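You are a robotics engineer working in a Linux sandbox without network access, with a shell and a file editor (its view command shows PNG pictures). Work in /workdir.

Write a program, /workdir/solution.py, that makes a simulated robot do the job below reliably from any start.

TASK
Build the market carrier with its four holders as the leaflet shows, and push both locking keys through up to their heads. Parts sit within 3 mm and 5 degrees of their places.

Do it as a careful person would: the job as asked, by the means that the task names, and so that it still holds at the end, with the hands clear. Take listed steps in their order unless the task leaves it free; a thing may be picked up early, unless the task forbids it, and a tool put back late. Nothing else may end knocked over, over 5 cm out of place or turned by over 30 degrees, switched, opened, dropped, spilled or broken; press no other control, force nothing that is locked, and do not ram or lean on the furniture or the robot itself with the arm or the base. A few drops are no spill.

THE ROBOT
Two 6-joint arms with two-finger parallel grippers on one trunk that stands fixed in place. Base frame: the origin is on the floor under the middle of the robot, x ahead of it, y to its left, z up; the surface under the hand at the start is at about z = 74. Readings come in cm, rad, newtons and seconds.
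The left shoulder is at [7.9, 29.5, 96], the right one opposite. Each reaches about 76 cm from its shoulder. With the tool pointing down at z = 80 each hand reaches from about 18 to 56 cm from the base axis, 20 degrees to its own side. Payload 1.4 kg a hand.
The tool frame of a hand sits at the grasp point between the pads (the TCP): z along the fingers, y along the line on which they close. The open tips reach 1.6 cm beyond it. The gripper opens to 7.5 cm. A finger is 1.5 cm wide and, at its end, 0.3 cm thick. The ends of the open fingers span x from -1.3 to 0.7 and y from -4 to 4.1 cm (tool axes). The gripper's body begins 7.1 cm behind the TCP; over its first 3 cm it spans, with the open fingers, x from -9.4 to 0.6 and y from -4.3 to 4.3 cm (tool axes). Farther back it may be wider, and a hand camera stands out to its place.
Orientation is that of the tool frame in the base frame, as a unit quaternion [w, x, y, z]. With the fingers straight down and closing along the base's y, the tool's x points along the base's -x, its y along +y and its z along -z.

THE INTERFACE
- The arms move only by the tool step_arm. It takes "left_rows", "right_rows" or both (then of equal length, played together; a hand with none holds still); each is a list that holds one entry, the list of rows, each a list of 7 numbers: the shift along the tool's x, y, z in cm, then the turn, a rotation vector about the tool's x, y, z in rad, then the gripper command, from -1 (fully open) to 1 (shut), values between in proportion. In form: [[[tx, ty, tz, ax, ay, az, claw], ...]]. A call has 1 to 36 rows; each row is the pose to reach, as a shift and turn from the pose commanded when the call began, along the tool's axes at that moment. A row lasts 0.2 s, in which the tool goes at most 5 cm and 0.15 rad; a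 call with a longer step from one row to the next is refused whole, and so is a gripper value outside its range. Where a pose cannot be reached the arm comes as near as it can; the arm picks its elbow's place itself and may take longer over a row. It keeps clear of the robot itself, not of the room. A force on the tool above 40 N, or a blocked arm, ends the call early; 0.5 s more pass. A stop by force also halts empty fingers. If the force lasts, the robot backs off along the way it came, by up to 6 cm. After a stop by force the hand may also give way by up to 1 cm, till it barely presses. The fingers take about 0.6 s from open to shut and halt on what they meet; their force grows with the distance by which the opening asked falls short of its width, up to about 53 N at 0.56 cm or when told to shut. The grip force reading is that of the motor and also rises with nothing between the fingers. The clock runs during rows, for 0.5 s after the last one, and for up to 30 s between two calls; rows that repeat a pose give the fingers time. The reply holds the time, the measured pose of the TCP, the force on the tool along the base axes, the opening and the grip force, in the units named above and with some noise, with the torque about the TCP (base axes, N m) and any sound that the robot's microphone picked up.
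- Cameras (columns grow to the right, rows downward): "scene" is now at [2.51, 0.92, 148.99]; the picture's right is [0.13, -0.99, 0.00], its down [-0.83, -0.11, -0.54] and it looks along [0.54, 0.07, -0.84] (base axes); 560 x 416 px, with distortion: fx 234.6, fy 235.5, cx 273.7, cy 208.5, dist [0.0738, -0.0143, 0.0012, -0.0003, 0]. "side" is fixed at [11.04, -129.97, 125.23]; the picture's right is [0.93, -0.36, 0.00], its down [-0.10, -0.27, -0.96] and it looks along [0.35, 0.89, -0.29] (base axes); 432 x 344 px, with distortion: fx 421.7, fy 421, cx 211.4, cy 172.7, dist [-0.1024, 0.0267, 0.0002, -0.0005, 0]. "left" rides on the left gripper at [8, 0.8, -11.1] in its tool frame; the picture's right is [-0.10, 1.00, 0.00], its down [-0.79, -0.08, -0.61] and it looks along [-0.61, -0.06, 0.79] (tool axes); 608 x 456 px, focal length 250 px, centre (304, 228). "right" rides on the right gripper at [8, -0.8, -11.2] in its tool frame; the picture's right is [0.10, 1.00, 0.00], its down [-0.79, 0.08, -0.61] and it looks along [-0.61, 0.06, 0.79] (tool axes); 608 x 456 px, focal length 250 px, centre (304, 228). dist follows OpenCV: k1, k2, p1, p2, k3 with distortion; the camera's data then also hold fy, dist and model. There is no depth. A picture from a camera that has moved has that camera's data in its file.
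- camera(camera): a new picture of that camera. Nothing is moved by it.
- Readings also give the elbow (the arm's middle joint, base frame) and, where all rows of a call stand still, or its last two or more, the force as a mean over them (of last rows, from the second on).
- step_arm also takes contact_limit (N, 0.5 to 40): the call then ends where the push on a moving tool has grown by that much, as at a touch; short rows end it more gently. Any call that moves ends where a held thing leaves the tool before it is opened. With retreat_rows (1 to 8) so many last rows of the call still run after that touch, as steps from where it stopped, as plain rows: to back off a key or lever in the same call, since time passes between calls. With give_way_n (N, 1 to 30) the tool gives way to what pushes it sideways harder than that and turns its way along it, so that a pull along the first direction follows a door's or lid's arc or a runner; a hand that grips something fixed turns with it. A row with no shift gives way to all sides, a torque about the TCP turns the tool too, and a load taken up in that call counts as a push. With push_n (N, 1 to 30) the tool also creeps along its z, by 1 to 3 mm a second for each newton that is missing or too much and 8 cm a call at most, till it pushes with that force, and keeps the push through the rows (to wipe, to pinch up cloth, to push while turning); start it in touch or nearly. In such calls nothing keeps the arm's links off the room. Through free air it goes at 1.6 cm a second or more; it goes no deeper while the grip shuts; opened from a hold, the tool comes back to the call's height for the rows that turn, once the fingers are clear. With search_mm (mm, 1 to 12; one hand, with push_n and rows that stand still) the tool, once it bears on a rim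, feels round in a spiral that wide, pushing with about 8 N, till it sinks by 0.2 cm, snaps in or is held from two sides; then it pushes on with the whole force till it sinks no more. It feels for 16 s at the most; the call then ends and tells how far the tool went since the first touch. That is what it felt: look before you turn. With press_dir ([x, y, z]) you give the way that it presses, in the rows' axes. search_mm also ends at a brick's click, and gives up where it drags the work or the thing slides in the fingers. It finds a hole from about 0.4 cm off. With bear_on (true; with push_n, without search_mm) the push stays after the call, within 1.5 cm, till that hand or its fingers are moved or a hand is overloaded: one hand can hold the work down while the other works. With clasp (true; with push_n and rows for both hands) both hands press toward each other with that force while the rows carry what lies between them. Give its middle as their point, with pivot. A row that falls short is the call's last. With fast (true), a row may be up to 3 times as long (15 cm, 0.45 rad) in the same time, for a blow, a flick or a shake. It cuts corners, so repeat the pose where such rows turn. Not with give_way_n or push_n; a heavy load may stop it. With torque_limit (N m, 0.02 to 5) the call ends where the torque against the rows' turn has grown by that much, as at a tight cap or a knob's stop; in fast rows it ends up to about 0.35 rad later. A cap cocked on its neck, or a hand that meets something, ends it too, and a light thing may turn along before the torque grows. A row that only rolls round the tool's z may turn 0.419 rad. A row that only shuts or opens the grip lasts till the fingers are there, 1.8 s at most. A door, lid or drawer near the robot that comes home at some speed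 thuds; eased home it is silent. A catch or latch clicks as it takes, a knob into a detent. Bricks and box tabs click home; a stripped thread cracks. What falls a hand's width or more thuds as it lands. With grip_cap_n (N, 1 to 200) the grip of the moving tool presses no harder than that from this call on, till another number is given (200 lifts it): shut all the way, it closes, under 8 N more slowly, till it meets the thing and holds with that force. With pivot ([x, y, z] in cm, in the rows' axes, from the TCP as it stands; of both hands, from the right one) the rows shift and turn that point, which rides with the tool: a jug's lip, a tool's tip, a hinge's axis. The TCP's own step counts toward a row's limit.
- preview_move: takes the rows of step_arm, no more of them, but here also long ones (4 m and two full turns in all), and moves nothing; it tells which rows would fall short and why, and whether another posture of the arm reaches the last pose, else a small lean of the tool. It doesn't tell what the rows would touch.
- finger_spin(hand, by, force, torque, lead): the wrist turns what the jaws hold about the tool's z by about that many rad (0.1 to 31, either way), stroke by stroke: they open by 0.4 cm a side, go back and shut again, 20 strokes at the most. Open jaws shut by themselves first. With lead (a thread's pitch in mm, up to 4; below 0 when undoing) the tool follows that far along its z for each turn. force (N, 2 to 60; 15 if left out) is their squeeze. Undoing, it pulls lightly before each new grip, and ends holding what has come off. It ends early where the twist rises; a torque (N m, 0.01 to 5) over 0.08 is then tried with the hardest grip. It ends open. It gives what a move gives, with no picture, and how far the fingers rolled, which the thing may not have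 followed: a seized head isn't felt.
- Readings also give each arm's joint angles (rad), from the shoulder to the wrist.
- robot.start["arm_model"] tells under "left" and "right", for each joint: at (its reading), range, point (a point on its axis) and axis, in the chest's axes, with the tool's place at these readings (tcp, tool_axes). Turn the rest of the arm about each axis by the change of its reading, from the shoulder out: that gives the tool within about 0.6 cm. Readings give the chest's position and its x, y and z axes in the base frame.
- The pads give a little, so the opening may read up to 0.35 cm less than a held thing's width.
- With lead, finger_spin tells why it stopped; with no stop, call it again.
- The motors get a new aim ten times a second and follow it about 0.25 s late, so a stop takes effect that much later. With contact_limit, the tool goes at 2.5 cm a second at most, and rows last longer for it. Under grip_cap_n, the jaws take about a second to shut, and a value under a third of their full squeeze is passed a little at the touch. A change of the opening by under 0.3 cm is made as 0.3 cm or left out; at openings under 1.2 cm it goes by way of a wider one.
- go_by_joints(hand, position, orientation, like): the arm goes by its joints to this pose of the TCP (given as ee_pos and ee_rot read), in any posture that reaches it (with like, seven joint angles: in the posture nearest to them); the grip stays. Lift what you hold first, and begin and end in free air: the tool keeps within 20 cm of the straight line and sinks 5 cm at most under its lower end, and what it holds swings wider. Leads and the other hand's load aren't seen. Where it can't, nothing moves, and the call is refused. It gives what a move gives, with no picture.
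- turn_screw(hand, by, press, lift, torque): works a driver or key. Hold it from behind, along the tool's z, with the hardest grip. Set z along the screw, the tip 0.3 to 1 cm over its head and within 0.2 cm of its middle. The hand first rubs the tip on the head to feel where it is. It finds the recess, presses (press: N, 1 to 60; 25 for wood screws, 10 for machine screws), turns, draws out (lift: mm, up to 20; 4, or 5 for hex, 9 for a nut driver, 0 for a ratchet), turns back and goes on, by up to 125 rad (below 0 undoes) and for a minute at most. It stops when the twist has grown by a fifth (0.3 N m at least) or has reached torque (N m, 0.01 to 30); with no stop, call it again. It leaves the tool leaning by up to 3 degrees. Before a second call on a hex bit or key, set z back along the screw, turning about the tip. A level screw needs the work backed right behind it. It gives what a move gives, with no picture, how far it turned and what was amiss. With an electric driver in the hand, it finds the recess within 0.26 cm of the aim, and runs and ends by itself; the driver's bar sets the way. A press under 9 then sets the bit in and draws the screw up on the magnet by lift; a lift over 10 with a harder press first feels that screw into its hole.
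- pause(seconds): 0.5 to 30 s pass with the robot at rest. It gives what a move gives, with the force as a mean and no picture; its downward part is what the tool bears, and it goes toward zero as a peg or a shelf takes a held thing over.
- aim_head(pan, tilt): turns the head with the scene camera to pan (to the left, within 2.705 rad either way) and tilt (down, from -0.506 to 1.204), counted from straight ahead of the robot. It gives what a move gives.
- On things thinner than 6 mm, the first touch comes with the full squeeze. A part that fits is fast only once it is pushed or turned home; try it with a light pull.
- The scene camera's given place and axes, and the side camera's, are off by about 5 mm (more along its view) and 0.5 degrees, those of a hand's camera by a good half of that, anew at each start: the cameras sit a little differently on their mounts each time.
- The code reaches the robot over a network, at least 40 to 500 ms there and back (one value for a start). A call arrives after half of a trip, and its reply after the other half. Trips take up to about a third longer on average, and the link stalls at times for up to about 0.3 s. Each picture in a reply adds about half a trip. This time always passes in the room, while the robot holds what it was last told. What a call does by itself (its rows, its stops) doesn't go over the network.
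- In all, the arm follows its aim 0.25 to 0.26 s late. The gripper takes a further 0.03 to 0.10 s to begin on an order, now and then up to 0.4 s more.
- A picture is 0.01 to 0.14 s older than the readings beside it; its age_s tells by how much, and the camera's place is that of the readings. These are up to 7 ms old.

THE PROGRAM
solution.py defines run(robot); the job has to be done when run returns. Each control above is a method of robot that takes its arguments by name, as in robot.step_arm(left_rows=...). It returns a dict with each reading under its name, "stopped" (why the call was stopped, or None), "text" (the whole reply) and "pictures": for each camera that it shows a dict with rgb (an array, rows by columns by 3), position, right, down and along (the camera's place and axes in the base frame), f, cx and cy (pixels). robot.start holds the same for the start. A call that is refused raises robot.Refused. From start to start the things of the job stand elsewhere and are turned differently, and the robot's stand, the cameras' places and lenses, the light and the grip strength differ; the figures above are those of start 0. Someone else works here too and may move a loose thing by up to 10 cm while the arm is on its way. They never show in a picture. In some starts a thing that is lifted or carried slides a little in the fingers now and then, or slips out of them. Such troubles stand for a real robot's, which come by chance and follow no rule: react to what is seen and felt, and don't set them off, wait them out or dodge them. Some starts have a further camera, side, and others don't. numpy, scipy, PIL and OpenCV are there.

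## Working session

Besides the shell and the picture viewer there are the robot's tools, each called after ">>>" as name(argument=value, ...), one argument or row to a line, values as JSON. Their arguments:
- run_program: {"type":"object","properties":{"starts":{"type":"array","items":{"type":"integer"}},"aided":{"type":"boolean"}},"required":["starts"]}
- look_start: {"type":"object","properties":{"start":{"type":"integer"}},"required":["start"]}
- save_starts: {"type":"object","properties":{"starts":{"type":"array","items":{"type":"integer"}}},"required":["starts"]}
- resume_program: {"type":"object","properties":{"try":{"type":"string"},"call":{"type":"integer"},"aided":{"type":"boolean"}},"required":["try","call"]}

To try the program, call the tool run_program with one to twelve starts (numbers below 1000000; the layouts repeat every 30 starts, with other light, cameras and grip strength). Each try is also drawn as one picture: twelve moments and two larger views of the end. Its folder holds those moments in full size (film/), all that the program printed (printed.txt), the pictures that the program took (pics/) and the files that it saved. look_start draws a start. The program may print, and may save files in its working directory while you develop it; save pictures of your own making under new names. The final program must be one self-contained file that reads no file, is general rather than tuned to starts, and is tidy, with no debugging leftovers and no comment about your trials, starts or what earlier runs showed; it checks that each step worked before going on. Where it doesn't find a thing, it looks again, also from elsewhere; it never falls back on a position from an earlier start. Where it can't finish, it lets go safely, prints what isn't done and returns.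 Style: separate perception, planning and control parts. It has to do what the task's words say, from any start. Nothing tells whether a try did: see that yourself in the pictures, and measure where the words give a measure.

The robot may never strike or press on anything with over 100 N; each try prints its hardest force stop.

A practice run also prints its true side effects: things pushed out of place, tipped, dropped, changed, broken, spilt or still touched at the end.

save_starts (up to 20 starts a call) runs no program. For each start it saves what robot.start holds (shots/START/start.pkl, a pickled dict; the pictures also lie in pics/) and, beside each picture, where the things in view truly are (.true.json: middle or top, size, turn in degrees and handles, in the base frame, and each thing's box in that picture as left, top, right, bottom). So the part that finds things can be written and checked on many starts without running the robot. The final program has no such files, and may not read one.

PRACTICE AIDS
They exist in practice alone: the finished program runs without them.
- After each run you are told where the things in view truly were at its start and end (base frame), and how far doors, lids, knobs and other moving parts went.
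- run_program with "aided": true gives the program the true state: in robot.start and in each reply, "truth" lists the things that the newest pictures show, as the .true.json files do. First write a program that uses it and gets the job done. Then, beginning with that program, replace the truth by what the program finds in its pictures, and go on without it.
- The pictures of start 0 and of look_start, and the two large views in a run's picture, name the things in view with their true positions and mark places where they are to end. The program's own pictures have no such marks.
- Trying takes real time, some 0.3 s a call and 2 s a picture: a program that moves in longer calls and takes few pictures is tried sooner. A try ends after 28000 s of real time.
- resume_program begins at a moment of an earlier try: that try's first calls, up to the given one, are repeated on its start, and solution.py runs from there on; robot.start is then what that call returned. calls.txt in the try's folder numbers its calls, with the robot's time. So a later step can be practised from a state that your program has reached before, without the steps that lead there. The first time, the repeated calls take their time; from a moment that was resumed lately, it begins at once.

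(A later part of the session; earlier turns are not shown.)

```bash
cd /workdir && cat src/g3_job.py && cat dev.py
```

```text
# ======================================================================================
# The job: the whole carrier
# ======================================================================================

class Builder(Fitter):
    """Works through the leaflet. Destination is where the floor is yet to be slid to."""

    destination = None

    def loose(self, shape=None):
        """The parts that are still to be fitted."""
        fitted = [seat.thing for seat in self.seats]
        return [t for t in self.scene.known(shape) if t not in fitted and t.shape not in (FLOOR, RACK)]

    def on_table(self):
        return [t for t in self.loose() if t.parent is None]

    def giving(self, thing, seat, T):
        return {hand: self.planner.giving(hand, thing, seat, T) for hand in SIDE}

    def move_aside(self, thing, harmless=lambda: True):
        """Put a thing out of the carrier's way, ready for its seat. Returns whether that could be done."""
        floor = self.scene.pose(self.floor) if self.destination is None else self.destination
        seat = next(seat for seat in self.seats if seat.shape is thing.shape and seat.thing is None)
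        with self.planner.supposing(without=self.loose()):
            give = {hand: np.minimum(costs, 6) for hand, costs in self.giving(thing, seat, floor @ seat.place).items()}
        reserved = self.planner.track(self.floor, floor) + moved_boxes(floor, CARRIER_BULK)
        plan = self.planner.by_way_of_table(thing, give, reserved, harmless)
        if plan:
            self.pick(plan[0])
            self.set_down(*plan)
        return plan is not None

    def blockers(self, place, works, wanted):
        """A few things near the place whose absence lets works() come true, none of them needless."""
        def works_without(things):
            with self.planner.supposing(without=things):
                return works()

        things = sorted((t for t in self.on_table() if t not in wanted),
                        key=lambda t: np.linalg.norm((self.scene.pose(t)[:3, 3] - place)[:2]) - t.shape.high[2])[:7]
        if not works_without(things):
            return []
        for thing in things[::-1]:
            rest = [t for t in things if t is not thing]
            things = rest if works_without(rest) else things
        return things

    def make_room(self, place, works, wanted=()):
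        """Move one of the things that keep works() from being true. Returns whether that could be done."""
        things = self.blockers(place, works, wanted)

        def harmless():
            with self.planner.supposing(without=things):
                return works()

        return (any(self.move_aside(thing, harmless) for thing in things)
                or (len(wanted) < 2 and any(self.free(thing, wanted) for thing in things)))

    def free(self, thing, others=()):
        """Move one of the things that keep the hands from this one."""
        return self.make_room(self.scene.pose(thing)[:3, 3], lambda: self.planner.can_take(thing), [thing, *others])

    def draw_in(self):
        """One step toward having the floor within reach. Returns whether nothing more can be done for that."""
        for goal in self.planner.workplaces(self.floor):
            self.destination = goal
            in_way = self.planner.touched_by(self.planner.track(self.floor, goal), self.on_table(), 1.5)
            if not in_way:
                self.slide_floor(goal)
                break
            thing = max(in_way, key=lambda t: t.shape.radius)
            if self.move_aside(thing) or self.free(thing):
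                return False
        self.destination = None
        return True

    def set_out(self):
        """One step toward having the last parts where the carrier won't hem them in. Returns whether they are."""
        with self.planner.supposing(moved_boxes(self.scene.pose(self.floor), CARRIER_BULK), self.loose()):
            hemmed = [t for t in self.on_table() if t.shape in (UPRIGHT, BAR, KEY) and not self.planner.can_take(t)]
        return not any(self.move_aside(thing) for thing in hemmed)

    def fill(self, seat):
        """One step toward having the seat filled. Returns whether it is."""
        if seat.thing is not None:
            if seat.short > HOME_SLACK / 2:
                self.squeeze_home(seat)
            return seat.short < HOME_SLACK
        planner, T, things = self.planner, self.seat_pose(seat), self.loose(seat.shape)
        things = [t for t in things if t.parent is self.floor] or things
        give = self.giving(things[0], seat, T)
        hold = min(filter(None, (planner.direct(thing, T @ seat.last, give) for thing in things)), key=lambda h: h.cost, default=None)
        if hold is not None:
            try:
                self.pick(hold)
                self.insert(hold, seat)
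            except Trouble:
                planner.shunned[hold.hand].append(self.arms[hold.hand].tool())
                raise
            return False
        if min(costs.min() for costs in give.values()) == np.inf:
            if self.make_room(T[:3, 3], lambda: min(costs.min() for costs in self.giving(things[0], seat, T).values()) < np.inf):
                return False
            raise Trouble(f"the {things[0].name}'s seat is out of reach")
        for thing in things:
            plan = planner.by_way_of_table(thing, give)
            if plan:
                self.pick(plan[0])
                self.set_down(*plan)
                return False
        if any(self.free(thing) for thing in things):
            return False
        raise Trouble(f"no way to take a {things[0].name}")

    def recover(self):
        """After a mishap: free the hands, and find what is not where it was."""
        hold = self.hold
        if hold is not None and self.fingers_hold(hold) and hold.thing not in self.look(hold.hand).misses:
            self.park(OTHER[hold.hand])
            self.set_down(hold, self.planner.resting_place(hold))
        elif hold is not None:
            self.scene.put(hold.thing, None, hold.thing.shape.at_rest(self.scene.pose(hold.thing), TABLE_TOP), lying(3, 1))
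            self.hold = None
            self.find_again(hold.thing)
        self.park_both()
        self.look("scene")
        for thing in (self.floor, *self.loose()):
            if thing.missed:
                self.find_again(thing)
        self.search_table()

    def persist(self, step, *arguments):
        """Repeat a step till it tells that it is done, recovering from each mishap."""
        mishaps, trouble = 0, None
        for _ in range(25):
            try:
                if trouble:
                    self.recover()
                trouble = None
                if step(*arguments):
                    return
            except Trouble as error:
                print("Mishap:", error)
                mishaps, trouble = mishaps + 1, error
                if mishaps > 6:
                    raise
        raise Trouble("the work makes no headway")

    def misplaced(self):
        """Look the carrier over. Returns the seats whose parts are not in place."""
        self.expect_sway()
        top = apply(self.scene.pose(self.floor), (0, 0, 15))
        for hand, side in SIDE.items():
            self.park_both()
            for way in ((-0.8, 0.3 * side, 0.7), (-0.1, 0.5 * side, 1)):
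                self.look_from(hand, top, way, 28)
        out = []
        for seat in self.seats:
            offset = inverse(self.planned_pose(seat)) @ self.scene.pose(seat.thing)
            off = np.linalg.norm(apply(offset, seat.shape.middle) - seat.shape.middle)
            out += [seat] if off > 0.27 or separation(EYE, offset)[1] > 0.07 or seat.thing.missed else []
        return out

    def straighten(self, seat):
        """Take hold of the bar and set the handle upright."""
        bar, here = seat.thing, self.scene.pose(seat.thing)
        costs = {hand: (self.planner.rate(hand, bar, [here], TAKING_PLAY) + grasps(BAR).costs)[None] for hand in SIDE}
        hold = self.planner.hold(bar, costs, [])
        if hold is None:
            raise Trouble("no way to take hold of the handle")
        self.grip(hold)
        arm = self.arms[hold.hand]
        goal = hold.tool(self.planned_pose(seat))
        arm.glide(goal, step=0.2)
        arm.settle(goal, goal[:3, 3])
        self.draw_off(hold, hold.gap)

    def finish(self):
        """One step toward having every part in place. Returns whether all are."""
        wrong = self.misplaced()
        for seat in wrong:
            if seat.shape is BAR:
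                self.straighten(seat)
            elif seat.shape is KEY:
                self.check(seat, [])
                self.fill(seat)
            else:
                continue
            return False
        for seat in wrong:
            print(f"Not in place: a {NAMES[seat.shape]}")
        return True

    def build(self):
        self.survey()
        self.search_table()
        self.seats = leaflet_seats(np.sign(self.scene.pose(self.floor)[0, 1]))
        self.persist(self.draw_in)
        self.persist(self.set_out)
        for seat in self.seats:
            self.persist(self.fill, seat)
        self.persist(self.finish)

    def stand_clear(self):
        """Put down what is held, and take both hands away."""
        with contextlib.suppress(Trouble):
            if self.hold is not None and self.fingers_hold(self.hold):
                self.set_down(self.hold, self.planner.resting_place(self.hold))
        with contextlib.suppress(Trouble):
            self.park_both()


def run(robot):
    builder = Builder(robot)
    try:
        builder.build()
    except Trouble as trouble:
        left = [NAMES[seat.shape] for seat in builder.seats if seat.thing is None or seat.short > HOME_SLACK]
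        print(f"Not finished: {trouble}. Still to be fitted: {', '.join(left) if builder.seats else 'all parts'}.")
    builder.stand_clear()
import pickle,time,traceback,os,base64,zlib
np.set_printoptions(suppress=True,linewidth=200,precision=2)
LOG=[]; NP=[0]; CUR={}
class Spy:
    def __init__(s,r): s.r=r; s.start=r.start; s.Refused=r.Refused; s.truth=r.start.get('truth'); s.t=0; s.n=0
    def __getattr__(s,k):
        def f(**kw):
            rep=getattr(s.r,k)(**kw); s.n+=1
            if rep.get('truth'): s.truth=rep['truth']
            s.t=rep.get('t',s.t)
            if k in('step_arm','go_by_joints'):
                extra={a:b for a,b in rep.items() if not a.startswith(('left_','right_','chest','head')) and 'allow a turn' not in a and a not in('t','text','pictures','truth','stopped')}
                if extra or rep['stopped']: say('    !',s.n,rep['stopped'],extra)
            return rep
        return f
def say(*a):
    with open('trace.txt','a') as f: print(*a,file=f)
def overlay(sc,pic,name):
    s=2; im=cv2.resize(pic.rgb[:,:,::-1],None,fx=s,fy=s,interpolation=cv2.INTER_CUBIC); im=np.uint8(255*(im/255)**.75); scr=sc.screens(pic)
    for t in sc.known():
        si=sc.sight(pic,t,scr)
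        for u in si.traced(EYE)[0]: cv2.circle(im,tuple(np.int32(((u+.5)*s-.5)*16)),14,(0,255,0) if t in pic.fits else (255,0,255),-1,cv2.LINE_AA,4)
    cv2.imwrite(name,im,[cv2.IMWRITE_JPEG_QUALITY,80])
def hook(cls,name,before=None,after=None):
    f=getattr(cls,name)
    def g(s,*a,**k):
        if before: before(s,*a,**k)
        r=f(s,*a,**k)
        if after: after(s,r,*a,**k)
        return r
    setattr(cls,name,g)
def fmt(T):
    v=to_vector(T); return '[%.1f %.1f %.1f|%.1f %.1f %.1f]'%(*v[:3]*10,*np.degrees(v[3:]))
def state(x,tag,force=False):
    if 'seat' not in CUR: return say('    %s #%d'%(tag,x.rig.robot.n))
    h,seat=CUR['hold'],CUR['seat']; arm=x.arms[h.hand]
    if not h.thing.known: return
    say('    %s #%d'%(tag,x.rig.robot.n),fmt(x.offset(h.thing,seat)),'sway%s'%((x.seat_pose(seat)-x.planned_pose(seat))[:3,3]@x.planned_pose(seat)[:3,:3]*10).round(1) if seat.bearers else '','F%s'%arm.force.round() if force else '')
def a_look(x,pic,cam):
    if x.planner.unexplored: return
    NP[0]+=1; overlay(x.scene,pic,'o%03d.jpg'%NP[0]); th=x.scene.held('left') or x.scene.held('right') or (CUR['hold'].thing if 'hold' in CUR else None)
    g=lambda t:'%d/%d'%(pic.fits[t].hits,pic.fits[t].count) if t in pic.fits else 'MISS' if t in pic.misses else '-'
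    state(x,'o%d%s %s fl %s'%(NP[0],cam[0],g(th) if th else '',g(x.floor))+''.join(' !'+t.name.split()[-1][:3]+'*'*int(t.missed) for t in pic.misses))
def b_reach(x,hold):
    CUR.pop('seat',None); CUR['hold']=hold; T=hold.tool(x.scene.pose(hold.thing))
    say('REACH #%d t%.0f'%(x.rig.robot.n,x.rig.robot.t),hold.thing.name,T[:3,3].round(1),hold.hand,'c%.2f w%.1f'%(hold.cost,hold.width),apply(hold.grasp,PAD_MIDDLE).round(1),'z',T[:3,2].round(1))
def a_reach(x,r,hold): say('    at',fmt(shift(*-PAD_MIDDLE)@inverse(hold.tool(x.scene.pose(hold.thing)))@x.arms[hold.hand].tool()@shift(*PAD_MIDDLE)))
def a_pick(x,r,hold): say('    held',fmt(inverse(shift(*PAD_MIDDLE))@hold.thing.local@hold.grasp@shift(*PAD_MIDDLE)),'gap',x.arms[hold.hand].gap)
def b_insert(x,hold,seat): CUR.update(hold=hold,seat=seat,tries=0); say('  INSERT',seat.place[:3,3].round(1),'z',(x.seat_pose(seat)@hold.grasp)[:3,2].round(1))
def truth_of(x,thing):
    m=apply(x.scene.pose(thing),thing.shape.middle); c=[t for t in x.rig.robot.truth or [] if np.linalg.norm(m-t['centre'])<2.5 and t['name'].split()[-1]==thing.name.split()[-1]]
    return (c[0]['centre'],c[0]['yaw'],c[0]['tilt'],c[0]['foot_top_z']) if c else ()
def a_insert(x,r,hold,seat): say('  DONE',hold.thing.name,'tries',CUR['tries'],'short %.2f'%seat.short,*truth_of(x,hold.thing)); CUR.pop('seat')
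def b_go_in(x,*a): CUR['tries']+=1; say('   try',CUR['tries'])
def a_play(arm,r,*a,**k): LOG.append((arm.rig.robot.n,arm.hand,arm.command,arm.q,arm.way,arm.force,arm.gap,getattr(arm.rig.scene.held(arm.hand),'name',None)))
def snap(x):
    sc=x.scene; ix=lambda t:t if t is None or t in SIDE else sc.things.index(t)
    return dict(arms={h:dict({k:v for k,v in vars(a).items() if k not in('rig','friction')},fr=vars(a.friction)) for h,a in x.arms.items()},
        models={h:(m.nominal_seat,m.errors) for h,m in sc.arms.items()},head=sc.head,cov=sc.covariance,things=[(ix(t.parent),t.local) for t in sc.things],
        table=x.stock.table,leaflet=x.stock.leaflet,seats=[(ix(s.thing),s.short) for s in x.seats],n=x.rig.robot.n)
def save(x):
    if x.hold is None and x.seats and x.rig.robot.n!=CUR.get('saved'): CUR['saved']=x.rig.robot.n; pickle.dump(snap(x),open('s%04d.pkl'%x.rig.robot.n,'wb'))
def restore(robot,d):
    spy=Spy(robot); spy.start=dict(robot.start,pictures={h:robot.camera(camera=h)['pictures'][h] for h in SIDE}); spy.n=d['n']+2
    if 'left_ee_pos' not in spy.start: spy.start.update({k:v for k,v in robot.pause(seconds=.5).items() if k!='pictures'}); spy.n+=1
    x=Builder(spy); sc=x.scene; th=lambda i:i if i is None or i in SIDE else sc.things[i]
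    for h,a in x.arms.items():
        v=dict(d['arms'][h]); vars(a.friction).update(v.pop('fr')); vars(a).update(v); sc.arms[h].nominal_seat,sc.arms[h].errors=d['models'][h]
    sc.head,sc.covariance,sc.postures=d['head'],d['cov'],x.rig.postures()
    for t,(p,l) in zip(sc.things,d['things']): t.parent,t.local=th(p),l
    x.stock.table,x.stock.leaflet=d['table'],d['leaflet']; sc.furniture=[(LEAFLET,d['leaflet'],.3)]
    x.planner.room=surroundings(d['table'])+moved_boxes(d['leaflet'],LEAFLET.boxes); x.planner.unexplored=[]
    x.seats=leaflet_seats(np.sign(sc.pose(x.floor)[0,1]))
    for s,(t,short) in zip(x.seats,d['seats']): s.thing,s.short=th(t),short
    return x
hook(Explorer,'look',after=a_look); hook(Handler,'reach',b_reach,a_reach); hook(Handler,'pick',after=a_pick); hook(Fitter,'insert',b_insert,a_insert); hook(Fitter,'go_in',b_go_in)
hook(Fitter,'work_in',lambda x,*a:state(x,'start'),lambda x,r,*a:state(x,'worked %s'%r,True)); hook(Arm,'play',after=a_play)
hook(Handler,'set_down',lambda x,h,s:say('  SET',s[:3,3].round(1),'up%.0f'%s[2,2])); hook(Handler,'slide_floor',lambda x,g:say('SLIDE',g[:3,3].round(1)))
hook(Fitter,'squeeze_home',lambda x,s:say('SQUEEZE short %.2f'%s.short),lambda x,r,s:say('  DONE squeeze short %.2f'%s.short,'gaps',[round(l[6],2) for l in LOG[-6:]],*truth_of(x,s.thing)))
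hook(Explorer,'find_again',lambda x,t:say('FIND #%d'%x.rig.robot.n,t.name,x.scene.pose(t)[:3,3].round(1)),lambda x,r,t:say('  FOUND',x.scene.pose(t)[:3,3].round(1),'up%.1f'%x.scene.pose(t)[2,2]))
hook(Builder,'recover',lambda x:(CUR.pop('seat',None),say('RECOVER #%d'%x.rig.robot.n)))
hook(Builder,'misplaced',after=lambda x,r:say('FINAL',[NAMES[s.shape] for s in r],*[NAMES[s.shape].split()[-1][:3]+fmt(inverse(x.planned_pose(s))@x.scene.pose(s.thing)) for s in x.seats[12:]]))
for m in ('fill','draw_in','finish'): hook(Builder,m,lambda x,*a:save(x))
_print=print
def print(*a,**k):
    _print(*a,**k)
    if not k: say('>>',*a)
_run=run
def run(robot):
    spy=Spy(robot)
    try: _run(spy)
    finally: pickle.dump(LOG,open('log.pkl','wb')); print('calls',spy.n,'t',spy.t)
```

>>> run_program(
  starts=[12,9],
  aided=true,
)

```text
start 12: the program ran to its end; ended at 1572 s after 907 calls; force stops 0; side effects: none; picture: runs/023_start12/film.png
truly, at the start (base frame, cm): carrier floor middle [46.0, 5.8, 74.9], turned -90.0 degrees; long divider middle [43.4, -12.0, 77.4], turned 0.0 degrees; long divider middle [43.4, -16.2, 77.4], turned 0.0 degrees; long divider middle [43.4, -20.4, 77.4], turned 0.0 degrees; cross divider middle [43.5, -24.6, 77.0], turned 0.0 degrees; carrier upright middle [36.4, -37.9, 85.3], turned -81.0 degrees; locking key middle [27.1, 42.3, 74.9], turned 162.0 degrees; carrier upright middle [58.2, -38.4, 85.3], turned -146.0 degrees; locking key middle [23.0, -12.4, 74.9], turned -53.0 degrees; handle bar middle [30.6, 6.5, 74.8], turned -90.0 degrees; stall card middle [28.6, -18.4, 77.9], turned -90.0 degrees; seat block middle [31.2, 54.1, 75.6], turned 29.0 degrees; market holder middle [39.0, 40.9, 81.9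], turned 6.0 degrees; seat block middle [23.9, 22.7, 75.6], turned -121.0 degrees; market holder middle [41.7, 29.1, 81.9], turned 0.0 degrees; seat block middle [49.1, 47.0, 75.6], turned 119.0 degrees
truly, at the end (base frame, cm): carrier floor middle [46.0, 5.8, 74.9], turned -90.0 degrees; long divider middle [55.4, 5.8, 77.4], turned -90.0 degrees; long divider middle [46.0, 5.8, 77.4], turned 90.0 degrees; long divider middle [36.6, 5.8, 77.4], turned 90.0 degrees; cross divider middle [46.0, 5.8, 77.8], turned 0.0 degrees; carrier upright middle [46.1, -6.0, 85.8], turned 90.0 degrees; locking key middle [46.0, 17.2, 96.2], turned 90.0 degrees; carrier upright middle [46.0, 17.6, 85.8], turned -90.0 degrees; locking key middle [46.1, -5.7, 96.1], turned -90.0 degrees; handle bar middle [46.0, 5.8, 94.4], turned 90.0 degrees; stall card middle [46.0, 5.8, 96.7], turned -90.0 degrees; seat block middle [51.0, 0.2, 76.4], turned -90.0 degrees; market holder middle [50.9, 0.3, 83.7], turned 0.0 degrees; seat block middle [41.1, 0.2, 76.4], turned 90.0 degrees; market holder middle [50.9, 11.5, 83.7], turned 1.0 degrees; seat block middle [51.0, 11.4, 76.4], turned 90.0 degrees
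calls 907 t 1571.7

start 9: the program ran to its end; ended at 295 s after 140 calls; force stops 0; side effects: none; picture: runs/023_start9/film.png
truly, at the start (base frame, cm): carrier floor middle [51.9, 8.0, 74.9], turned -87.0 degrees; long divider middle [51.4, -13.5, 77.4], turned -4.0 degrees; long divider middle [51.0, -17.7, 77.4], turned -4.0 degrees; long divider middle [50.7, -21.9, 77.4], turned -4.0 degrees; cross divider middle [50.4, -26.1, 77.0], turned -4.0 degrees; carrier upright middle [31.4, -30.4, 85.3], turned -16.0 degrees; locking key middle [30.4, 11.8, 74.9], turned 51.0 degrees; carrier upright middle [42.2, -38.6, 85.3], turned -131.0 degrees; locking key middle [28.6, 3.0, 74.9], turned 170.0 degrees; handle bar middle [36.3, 6.4, 74.8], turned -92.0 degrees; stall card middle [36.1, -18.7, 77.9], turned -94.0 degrees; seat block middle [38.0, 30.5, 75.6], turned 9.0 degrees; market holder middle [46.3, 41.2, 81.9], turned 1.0 degrees; seat block middle [33.7, 44.6, 75.6], turned -8.0 degrees; market holder middle [47.1, 29.2, 81.9], turned 1.0 degrees; seat block middle [42.9, 52.9, 75.6], turned -136.0 degrees
truly, at the end (base frame, cm): carrier floor middle [46.2, 6.4, 74.9], turned -88.0 degrees; long divider middle [51.4, -13.5, 77.4], turned -4.0 degrees; long divider middle [51.0, -17.7, 77.4], turned -4.0 degrees; long divider middle [50.7, -21.9, 77.4], turned -4.0 degrees; cross divider middle [50.4, -26.1, 77.0], turned -4.0 degrees; carrier upright middle [31.4, -30.4, 85.3], turned -16.0 degrees; locking key middle [30.4, 11.8, 74.9], turned 51.0 degrees; carrier upright middle [42.2, -38.6, 85.3], turned -131.0 degrees; locking key middle [28.6, 3.0, 74.9], turned 170.0 degrees; handle bar middle [40.0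, -45.3, 74.8], turned -179.0 degrees; stall card middle [36.1, -18.7, 77.9], turned -94.0 degrees; seat block middle [38.0, 30.5, 75.6], turned 9.0 degrees; market holder middle [46.3, 41.2, 81.9], turned 1.0 degrees; seat block middle [51.5, 1.0, 76.4], turned -88.0 degrees; market holder middle [47.1, 29.2, 81.9], turned 1.0 degrees; seat block middle [42.9, 52.9, 75.6], turned -136.0 degrees
Mishap: no clear path for the left arm
Mishap: no clear path for the left arm
Mishap: no clear path for the left arm
Mishap: no clear path for the left arm
Mishap: no clear path for the left arm
Mishap: no clear path for the left arm
Mishap: no clear path for the left arm
Not finished: no clear path for the left arm. Still to be fitted: seat block, seat block, long divider, long divider, long divider, cross divider, holder, holder, holder, holder, upright, upright, handle bar, locking key, locking key, stall card.
calls 140 t 287.6
```

```bash
cd /workdir && cat runs/023_start12/printed.txt; grep -E "REACH|DONE|>>|! |FIND|SLIDE|SQUEEZE|FINAL|SET|RECOVER" runs/023_start12/trace.txt | cut -c1-220
```

```text
calls 907 t 1571.7
REACH #37 t103 seat block [29.9 53.8 77. ] left c1.57 w4.4 [0.  0.  2.4] z [ 0.4  0.2 -0.9]
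  DONE seat block tries 1 short 0.00 [51.1, 0.2, 76.4] -90.0 0 [74.8, 78.0]
REACH #68 t166 seat block [48.3 47.2 76.9] left c1.07 w4.4 [0.  0.  2.1] z [ 0.  0. -1.]
  DONE seat block tries 1 short 0.00 [51.0, 11.4, 76.4] 90.0 0 [74.8, 78.0]
REACH #106 t228 seat block [23.2 22.2 76.9] left c1.18 w4.4 [0.  0.  2.1] z [-0.  0. -1.]
  DONE seat block tries 1 short 0.00 [41.1, 0.2, 76.4] 90.0 0 [74.8, 78.0]
REACH #138 t284 seat block [31.5 26.9 77.3] left c1.95 w4.4 [0.  0.  2.4] z [ 0.3  0.4 -0.9]
  DONE seat block tries 1 short 0.00
REACH #172 t348 long divider [ 43.7 -12.3  79.1] left c0.80 w0.8 [-1.6  0.   3.7] z [ 0.7  0.  -0.7]
  DONE long divider tries 1 short 0.00 [55.4, 5.8, 77.4] -90.0 0 [75.0, 79.8]
REACH #215 t418 long divider [ 40.7 -16.5  79.3] right c0.69 w0.8 [-1.6  0.   3.7] z [ 0.5  0.  -0.9]
  DONE long divider tries 1 short 0.00 [46.0, 5.7, 77.4] 90.0 0 [75.0, 79.8]
REACH #244 t476 long divider [ 43.9 -20.7  79.3] right c0.66 w0.8 [1.6 0.  3.7] z [ 0.5 -0.  -0.9]
  DONE long divider tries 1 short 0.00 [36.7, 5.7, 77.4] 90.0 0 [75.0, 79.8]
REACH #274 t531 cross divider [ 39.7 -24.9  78.6] right c0.99 w0.7 [2.6 0.  3. ] z [ 0.5  0.  -0.9]
  DONE cross divider tries 1 short 0.00 [46.0, 5.8, 77.4] 90.0 0 [75.0, 79.8]
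REACH #306 t584 holder [37.5 45.1 87.8] left c0.51 w0.7 [ 4.2  0.  13.2] z [ 0.5 -0.  -0.9]
  DONE holder tries 1 short 0.00 [50.9, 0.3, 83.7] 0.0 0 [75.8, 91.6]
REACH #342 t645 holder [40.7 33.2 87.8] left c0.48 w0.7 [ 4.2  0.  13.2] z [ 0.5 -0.1 -0.9]
  DONE holder tries 1 short 0.00 [50.9, 11.5, 83.7] 0.0 0 [75.8, 91.6]
REACH #374 t701 holder [51.5 27.  87.6] left c0.45 w0.7 [ 0.   3.5 13.2] z [ 0.7 -0.2 -0.7]
  DONE holder tries 1 short 0.00
REACH #404 t754 holder [66.7 36.9 87.6] left c0.52 w0.7 [ 0.   3.5 13.2] z [ 0.7 -0.1 -0.7]
  DONE holder tries 1 short 0.00
REACH #436 t813 upright [ 57.2 -38.2  93.8] right c1.45 w1.4 [ 0.  0. 20.] z [ 0.6 -0.8  0. ]
  DONE upright tries 1 short 0.00 [46.0, 17.6, 85.9] -90.0 0 [74.5, 97.2]
REACH #469 t874 upright [ 35.7 -37.5  89.4] right c0.91 w4.6 [ 0.  0. 15.] z [ 0.1 -0.7 -0.7]
  DONE upright tries 2 short 0.00 [46.1, -6.0, 85.9] 90.0 0 [74.5, 97.2]
REACH #520 t978 handle bar [30.1  4.3 76.2] left c2.14 w3.4 [2.  0.  1.3] z [-0.   0.3 -1. ]
  DONE handle bar tries 1 short 0.00 [46.1, 5.7, 94.4] 90.0 0 [93.6, 95.2]
REACH #567 t1055 locking key [27.8 41.2 76.7] left c1.58 w1.9 [-1.   0.   2.2] z [ 0.2  0.5 -0.9]
  DONE locking key tries 1 short 2.45 [46.0, 14.9, 96.1] 90.0 1 [95.2, 97.1]
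SQUEEZE short 2.45
REACH #602 t1110 locking key [45.  15.2 98. ] left c0.60 w3.4 [-0.3  0.   2.2] z [ 0.5  0.  -0.9]
  DONE squeeze short 0.05 gaps [5.63, 4.38, 3.35, 3.31, 4.82, 4.82] [46.0, 17.3, 96.1] 90.0 0 [95.2, 97.1]
REACH #619 t1145 locking key [ 21.5 -11.5  76.8] left c1.11 w1.9 [-1.  0.  2.] z [-0.2 -0.2 -1. ]
  SET [38.1 48.6 74. ] up1
REACH #642 t1186 locking key [38.5 49.7 76.7] left c0.86 w1.9 [-1.  0.  2.] z [ 0.2 -0.2 -1. ]
  SET [48.2 31.4 74. ] up1
REACH #667 t1224 locking key [46.8 31.5 76.6] left c1.46 w1.9 [-1.  0.  2.] z [ 0.3  0.4 -0.9]
  DONE locking key tries 10 short 2.44 [46.0, -3.4, 96.1] -89.0 2 [95.2, 97.1]
SQUEEZE short 2.44
REACH #847 t1435 locking key [45.  -4.2 97.8] right c0.67 w3.4 [-0.3  0.   2. ] z [ 0.5  0.  -0.9]
  DONE squeeze short 0.04 gaps [5.63, 4.39, 3.31, 3.29, 4.89, 4.89] [46.1, -5.7, 96.1] -89.0 0 [95.2, 97.1]
REACH #862 t1470 stall card [ 28.  -17.8  78.7] left c0.73 w0.2 [0.  0.  2.8] z [ 0.  -0.7 -0.7]
  DONE stall card tries 1 short 0.00 [46.0, 5.8, 96.7] -90.0 0 [94.2, 99.2]
FINAL [] upr[0.0 0.0 -0.0|-0.0 0.3 0.1] upr[-0.0 0.0 -0.0|-0.0 -0.0 -0.0] bar[1.3 0.1 0.5|-0.3 0.0 0.1] key[0.4 -0.5 0.2|-0.0 -0.1 -0.0] key[-0.2 0.5 0.3|0.0 -0.2 0.1] car[-1.0 0.3 0.4|-0.0 -0.0 0.0]
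>> calls 907 t 1571.7
```

View /workdir/runs/023_start12/film.png

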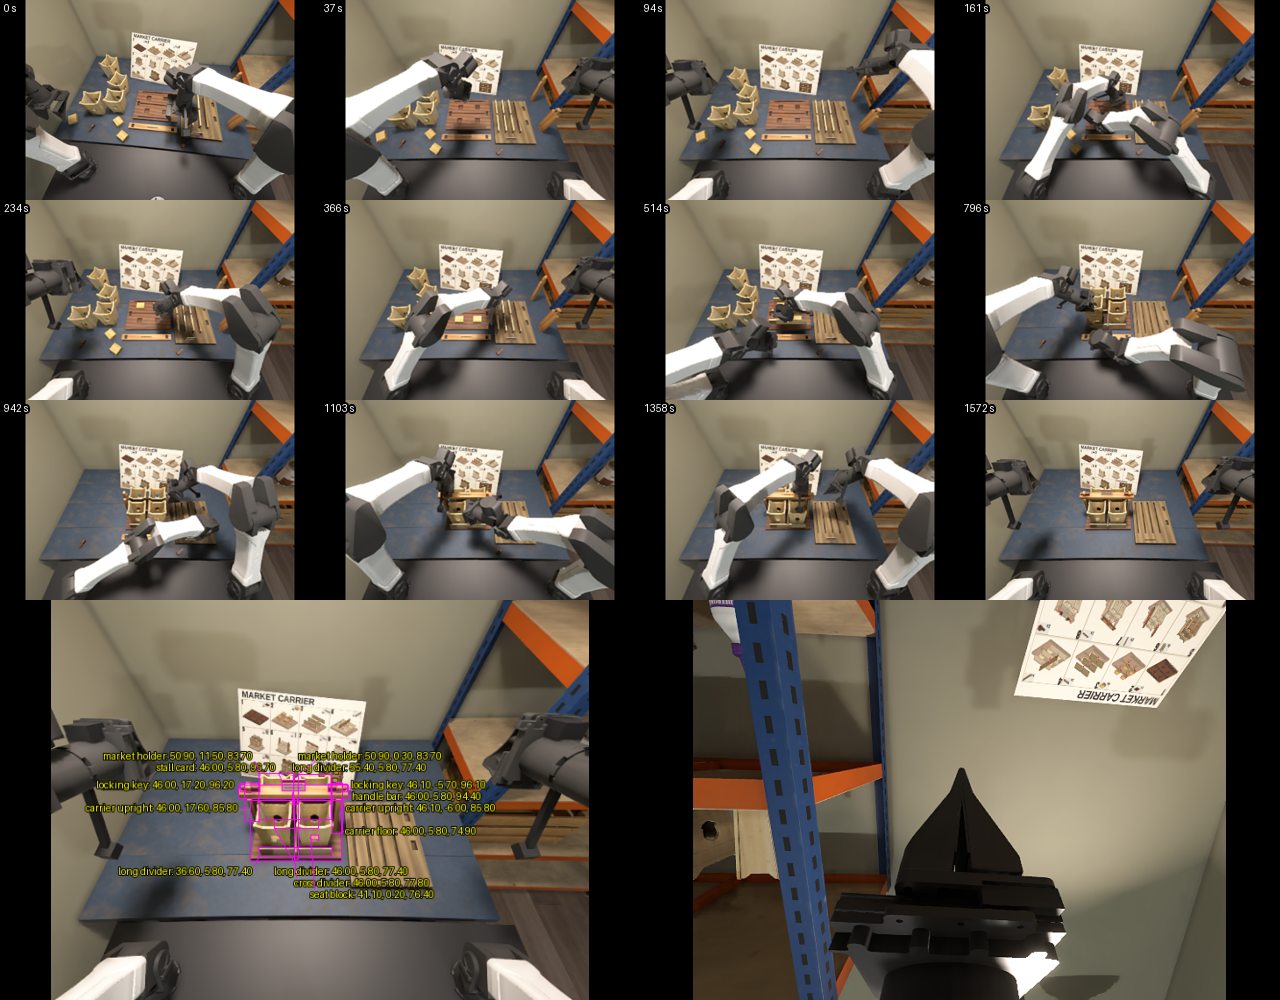

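```bash
cd /workdir && cat src/f0_arm.py src/g0_survey.py
```

```text
# ======================================================================================
# Control: driving the arms
# ======================================================================================

class Trouble(Exception):
    """A move or a step did not work out; the message says which."""


def read_pose(reply, hand):
    w, x, y, z = reply[hand + "_ee_rot"]
    return pose(Rotation.from_quat([x, y, z, w]).as_matrix(), reply[hand + "_ee_pos"])


class Friction:
    """How far each joint comes to rest short of its command, learned from the moves so far."""

    def __init__(self):
        self.weights = 1e-3 * np.array([(5.5, 0, 0), (4, 2, 0), (10, 1, -0.7), (14, 0, 0), (15, 0, 0), (13, 0, 0)])
        self.covariance = np.tile(np.diag(np.array([5e-3, 1e-3, 0.7e-3]) ** 2), (6, 1, 1))

    @staticmethod
    def features(q, way):
        torques = gravity_torques(q)
        return np.stack([way, way * np.abs(torques), torques], -1)

    def lag(self, q, way):
        return (self.features(q, way) * self.weights).sum(-1)

    def learn(self, q, way, lag):
        features = self.features(q, way) * (np.abs(way) > 0.95)[:, None]
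        reach = np.einsum("jab,jb->ja", self.covariance, features)
        gain = reach / ((reach * features).sum(1) + 4.5e-3 ** 2)[:, None]
        self.weights += gain * np.clip(lag - self.lag(q, way), -0.015, 0.015)[:, None]
        self.covariance -= gain[:, :, None] * reach[:, None]


class Arm:
    """One arm. It is commanded in motor angles, which go to the robot as rows of tool poses.

    The joints are springs with friction, so each command leads the posture that it is meant to give.
    """

    STIFFNESS = np.array([80.0, 80.0, 80.0, 20.0, 20.0, 20.0])
    SUBSETS = np.array(list(itertools.product((0.0, 1.0), repeat=6)))

    def __init__(self, rig, hand, reply):
        self.rig, self.hand, self.side = rig, hand, SIDE[hand]
        self.aim = read_pose(reply, hand)
        self.q, self.drive, self.way = joint_angles(self.side, self.aim), np.zeros(6), np.zeros(6)
        self.friction = Friction()
        self.read(reply)
        self.opening, self.was_stopped = self.gap, False

    def read(self, reply):
        self.reading = read_pose(reply, self.hand)
        q = joint_angles(self.side, self.reading)
        self.drive = np.clip(self.drive + np.where(np.abs(q - self.q) > 0.0015, (q - self.q) / 0.0025, 0), -1, 1)
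        self.q, self.gap = q, reply[self.hand + "_finger_gap"]
        self.force = np.array(reply[self.hand + "_contact_force"])
        self.readings = list(reply[self.hand + "_joint angles"])

    @property
    def model(self):
        return self.rig.scene.arms[self.hand]

    @property
    def command(self):
        return joint_angles(self.side, self.aim)

    def tool(self):
        return self.model.tool(self.q, self.drive)

    def jacobian(self, q, point):
        """Shift of a point that rides on the tool, and the tool's turn (rows), for each joint (columns)."""
        return adjoint(shift(*-point)) @ self.model.twists(q)

    def flexure(self, q, point, force):
        """How far the commands have to lead for the tool to exert this force at the point."""
        return self.jacobian(q, point)[:3].T @ force / 100 / self.STIFFNESS

    def load_flexure(self, q):
        load = self.rig.scene.held(self.hand)
        if load is None:
            return np.zeros(6)
        return self.flexure(q, apply(self.model.tool(q) @ load.local, load.shape.middle), UP * load.shape.weight)

    def lag(self, q, way):
        return self.friction.lag(q, way) + self.load_flexure(q)

    def play(self, postures, **options):
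        """Command these motor angles, one to a row."""
        poses = [self.aim]
        for T in link_poses(self.side, np.clip(postures, Q_LOW + 0.01, Q_HIGH - 0.01))[3]:
            distance, angle = separation(poses[-1], T)
            count = int(max(distance / 4.8, angle / 0.145)) + 1
            poses += list(blend(poses[-1], T, np.arange(1, count + 1) / count))
        claw = np.clip(1 - 2 * self.opening / FULL_GAP, -1, 1)
        for first in range(1, len(poses), 36):
            batch = np.array(poses[first:first + 36])
            rows = np.c_[to_vector(inverse(self.aim) @ batch), np.full(len(batch), claw)]
            reply = self.rig.robot.step_arm(**{self.hand + "_rows": [rows.tolist()]}, **options)
            self.aim = batch[-1]
            self.rig.note(reply)
            if reply["stopped"] or any("out of reach" in key for key in reply):
                self.aim, self.way, self.was_stopped = self.reading, np.zeros(6), True
                raise Trouble(f"the {self.hand} arm was stopped: {reply['stopped'] or 'out of reach'}")

    def commands(self, postures):
        """Commands that take the joints through these motor angles, and the way that each goes last."""
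        rest, way, out = self.q, self.way, []
        surplus = np.clip(self.command - rest - self.lag(rest, way), -0.008, 0.008) * np.abs(way)
        for q in postures:
            step = np.where(np.abs(q - rest) > 0.0012, q - rest, 0)
            surplus = surplus * (step * way >= 0) * np.exp(-np.abs(step) / 0.1)
            rest, way = rest + step, np.where(step, np.sign(step), way)
            out.append(rest + self.lag(rest, way) + surplus)
        return np.array(out), way

    def follow(self, postures, **options):
        """Pass through these motor angles and come to rest."""
        start = self.q
        commands, self.way = self.commands(postures)
        self.play(np.vstack([commands, commands[-1:]]), **options)
        if len(postures) > 3 and self.rig.scene.held(self.hand) is None:
            moving = np.abs(postures[-1] - postures[-3]) > 0.005
            self.friction.learn(self.q, self.way * moving * (travel(start, self.q) > 10), self.command - self.q)

    def postures(self, tools):
        """Motor angles for a run of tool poses, with the joints' play taken up as they go."""
        q = self.model.solve(tools, self.drive)
        if limit_margin(q).min() < 0:
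            raise Trouble(f"a pose is out of the {self.hand} arm's reach")
        steps = np.diff(np.vstack([self.q, q]), axis=0) / 0.0025
        drives = list(itertools.accumulate(steps, lambda drive, step: np.clip(drive + step, -1, 1), initial=self.drive))
        return self.model.solve(tools, np.array(drives[1:]))

    def glide(self, *stops, step=0.6, **options):
        """Take the tool on straight lines through these poses."""
        self.follow(self.postures(lines([self.tool(), *stops], step)), **options)

    def bear(self, tools, points, forces):
        """Take the tool through these poses while it exerts the forces at the points."""
        postures = self.postures(tools)
        commands, self.way = self.commands(postures)
        commands += [self.flexure(*row) for row in zip(postures, points, forces)]
        self.play(np.vstack([commands, commands[-1:]]))

    def settle(self, target, point, tolerance=0.1, lever=3.0, rounds=5):
        """Nudge the joints till the tool is at the target, above all at the point. Returns the miss.

        A joint that breaks loose jumps a little, so each round moves only those that promise a gain.
        """
        weights = np.array([1, 1, 0.4, lever, lever, lever])
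        for done in range(rounds + 1):
            miss = weights * to_vector(shift(*-point) @ target @ inverse(self.tool()) @ shift(*point))
            if np.linalg.norm(miss) < tolerance or done == rounds:
                break
            rows = weights[:, None] * self.jacobian(self.q, point)
            parts = rows * self.SUBSETS[:, None]
            steps = np.linalg.solve(parts.transpose(0, 2, 1) @ parts + 2 * np.eye(6), (miss @ parts)[..., None])[..., 0]
            scatter = self.SUBSETS * 0.002 * np.linalg.norm(rows, axis=0)
            best = np.argmin(((miss - steps @ rows.T) ** 2).sum(1) + (scatter ** 2).sum(1))
            if best == 0:
                break
            step = steps[best]
            back = (step * self.way <= 0) & (self.SUBSETS[best] > 0)
            self.way = np.where(back, np.sign(step), self.way)
            goal = np.where(back, self.q + self.lag(self.q, self.way), self.command)
            self.play([goal + step - self.model.errors[ArmModel.PLAY] * back * (self.way - self.drive)] * 2)
        return np.linalg.norm(miss)

    def relax(self):
        """Stay as it is, without bearing on anything."""
        self.way = np.zeros(6)
        self.play([self.q + self.lag(self.q, self.way)] * 2)

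    def renew_aim(self):
        """A stop leaves the robot's commanded pose unknown; set it outright. The hand has to be in free air."""
        x, y, z, w = Rotation.from_matrix(self.reading[:3, :3]).as_quat()
        with contextlib.suppress(self.rig.robot.Refused):
            aim, like = self.reading, self.readings
            self.rig.note(self.rig.robot.go_by_joints(hand=self.hand, position=aim[:3, 3].tolist(), orientation=[w, x, y, z], like=like))
            self.aim, self.way, self.was_stopped = aim, np.zeros(6), False

    def set_opening(self, opening, **options):
        self.opening = opening
        self.play([self.command] * 4, **options)


class Rig:
    """The robot, and what its cameras have told about the scene."""

    def __init__(self, robot):
        self.robot = robot
        start = robot.start
        self.arms = {hand: Arm(self, hand, start) for hand in SIDE}
        self.lenses = {hand: Picture(hand, start["pictures"][hand], None) for hand in SIDE}
        seats = {hand: inverse(arm.reading) @ self.lenses[hand].given for hand, arm in self.arms.items()}
        self.scene = Scene(seats, self.postures())

    def postures(self):
        return {hand: (arm.q, arm.drive, arm.gap) for hand, arm in self.arms.items()}

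    def note(self, reply=None):
        for arm in self.arms.values():
            if reply is not None:
                arm.read(reply)
        self.scene.moved(self.postures())

    def photo(self, camera):
        return Picture(camera, self.robot.camera(camera=camera)["pictures"][camera], self.postures())
# ======================================================================================
# The job: moving about and getting to know the table
# ======================================================================================

class Explorer:
    """Moves the arms through free air and looks at things."""

    def __init__(self, robot):
        self.rig = Rig(robot)
        self.scene, self.arms = self.rig.scene, self.rig.arms
        self.planner = Planner(self.scene, self.rig.lenses)
        self.stock = Stock(self.scene)
        self.floor = self.stock.floor

    def go(self, hand, q, short=0.0):
        """Take the arm on a clear path to these motor angles, or till so short of them."""
        arm = self.arms[hand]
        space = self.planner.space(hand, max(arm.gap, arm.opening))
        path = find_path(space, arm.q, q, self.planner.rng) if limit_margin(q) > 0 else None
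        if path is None:
            raise Trouble(f"no clear path for the {hand} arm")
        arm.follow(timed(space, path, short))

    def park(self, hand):
        arm = self.arms[hand]
        if travel(arm.q, PARKED) > 5:
            self.go(hand, PARKED)
        if arm.was_stopped:
            arm.renew_aim()

    def park_both(self):
        """Either arm may stand in the other's way."""
        with contextlib.suppress(Trouble):
            self.park("left")
        self.park("right")
        self.park("left")

    def look(self, camera):
        picture = self.rig.photo(camera)
        self.scene.observe(picture)
        return picture

    def look_from(self, hand, target, side, distance):
        """A picture of the target from about that side, or None where the camera can't get there."""
        for scatter in (0.15, 0.4):
            for q in self.planner.viewpoints(hand, np.asarray(target, float), side, distance, scatter)[:2]:
                with contextlib.suppress(Trouble):
                    self.go(hand, q)
                    return self.look(hand)
        return None

    def find_floor(self):
        for hand, arm in self.arms.items():
            arm.follow(np.linspace(arm.q, arm.q - (0, 0.4, 0, 0, 0, 0), 9)[1:])
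            arm.opening = 0
        self.park_both()
        for pan, tilt in ((0, 0.95), (0.15, 0.85), (-0.15, 1.05)):
            self.rig.note(self.rig.robot.aim_head(pan=pan, tilt=tilt))
            picture = self.rig.photo("scene")
            if self.stock.find_floor(picture):
                return picture
        raise Trouble("the carrier floor is nowhere to be seen")

    def tour(self):
        """Pictures from high above: of the floor from several sides, then of the table's ends."""
        middle, pictures = self.scene.pose(self.floor)[:3, 3], []
        for hand, side in SIDE.items():
            for offset, way, distance in [((0, 0), (-0.2, 0.3), 42), ((-5, 0), (-0.7, 0), 42), ((-10, 8), (0.2, 0.3), 40),
                                          ((-12, 30), (0.3, -0.3), 42), ((5, 30), (-0.6, -0.4), 44),
                                          ((12, 38), (-0.3, -0.1), 40), ((-18, 35), (0, 0), 40)]:
                target = middle + (offset[0], side * offset[1], 0)
                pictures.append(self.look_from(hand, target, (way[0], side * way[1], 1), distance))
            self.park(hand)
        return [picture for picture in pictures if picture is not None]

    def survey(self):
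        pictures = [self.find_floor(), *self.tour()]
        self.scene.review(pictures)
        self.stock.find_furniture(pictures)
        self.stock.take(pictures)
        self.planner.room = surroundings(self.stock.table) + [(self.stock.leaflet @ T, half) for T, half in LEAFLET.boxes]
        self.planner.unexplored = []

    def search(self, places):
        """Look at one place after the other, each from several sides, till no part is missing."""
        overview = self.look("scene")
        for x, y in places:
            if not self.stock.missing():
                return
            hand = "left" if y > 0 else "right"
            self.park(OTHER[hand])
            pictures = [self.look_from(hand, (x, y, TABLE_TOP), side, 36) for side in ((-0.3, 0, 1), (0.2, 0.5, 1), (0.2, -0.5, 1))]
            self.stock.search([overview] + [picture for picture in pictures if picture is not None])

    def search_table(self):
        if self.stock.missing():
            with self.planner.supposing([span(14, 110, -70, 70, 60, TABLE_TOP + HOLDER.high[2])]):
                self.park_both()
                self.search(self.stock.table + (x, y) for y in (40, 20, 0, -20, -40) for x in (-24, -4, 12))
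        if self.stock.missing():
            raise Trouble(f"a {self.stock.missing()[0].name} can't be found")

    def find_again(self, thing):
        """Look for a thing that is not where it was. The floor and the rack take along what is on them."""
        if thing.shape in (FLOOR, RACK) or thing.parent is self.stock.rack:
            base = thing.parent or thing
            for camera in ("scene", *SIDE):
                self.scene.loosen(base, lying(4.0, 0.2))
                if base in self.look(camera).fits:
                    break
            hand = next((hand for hand in SIDE if self.scene.held(hand) is None))
            self.scene.loosen(base, lying(0.5, 0.03))
            picture = self.look_from(hand, self.scene.pose(base)[:3, 3], (-0.4, 0, 1), 38)
            thing.missed = 0
            if thing is base or picture is None or thing not in picture.misses:
                return
        x, y, _ = apply(self.scene.pose(thing), thing.shape.middle)
        thing.local = None
        with self.planner.supposing([span(x - 14, x + 14, y - 14, y + 14, 60, TABLE_TOP + 15 * (thing.shape is HOLDER))]):
            self.search([(x, y)])
        self.search_table()
```

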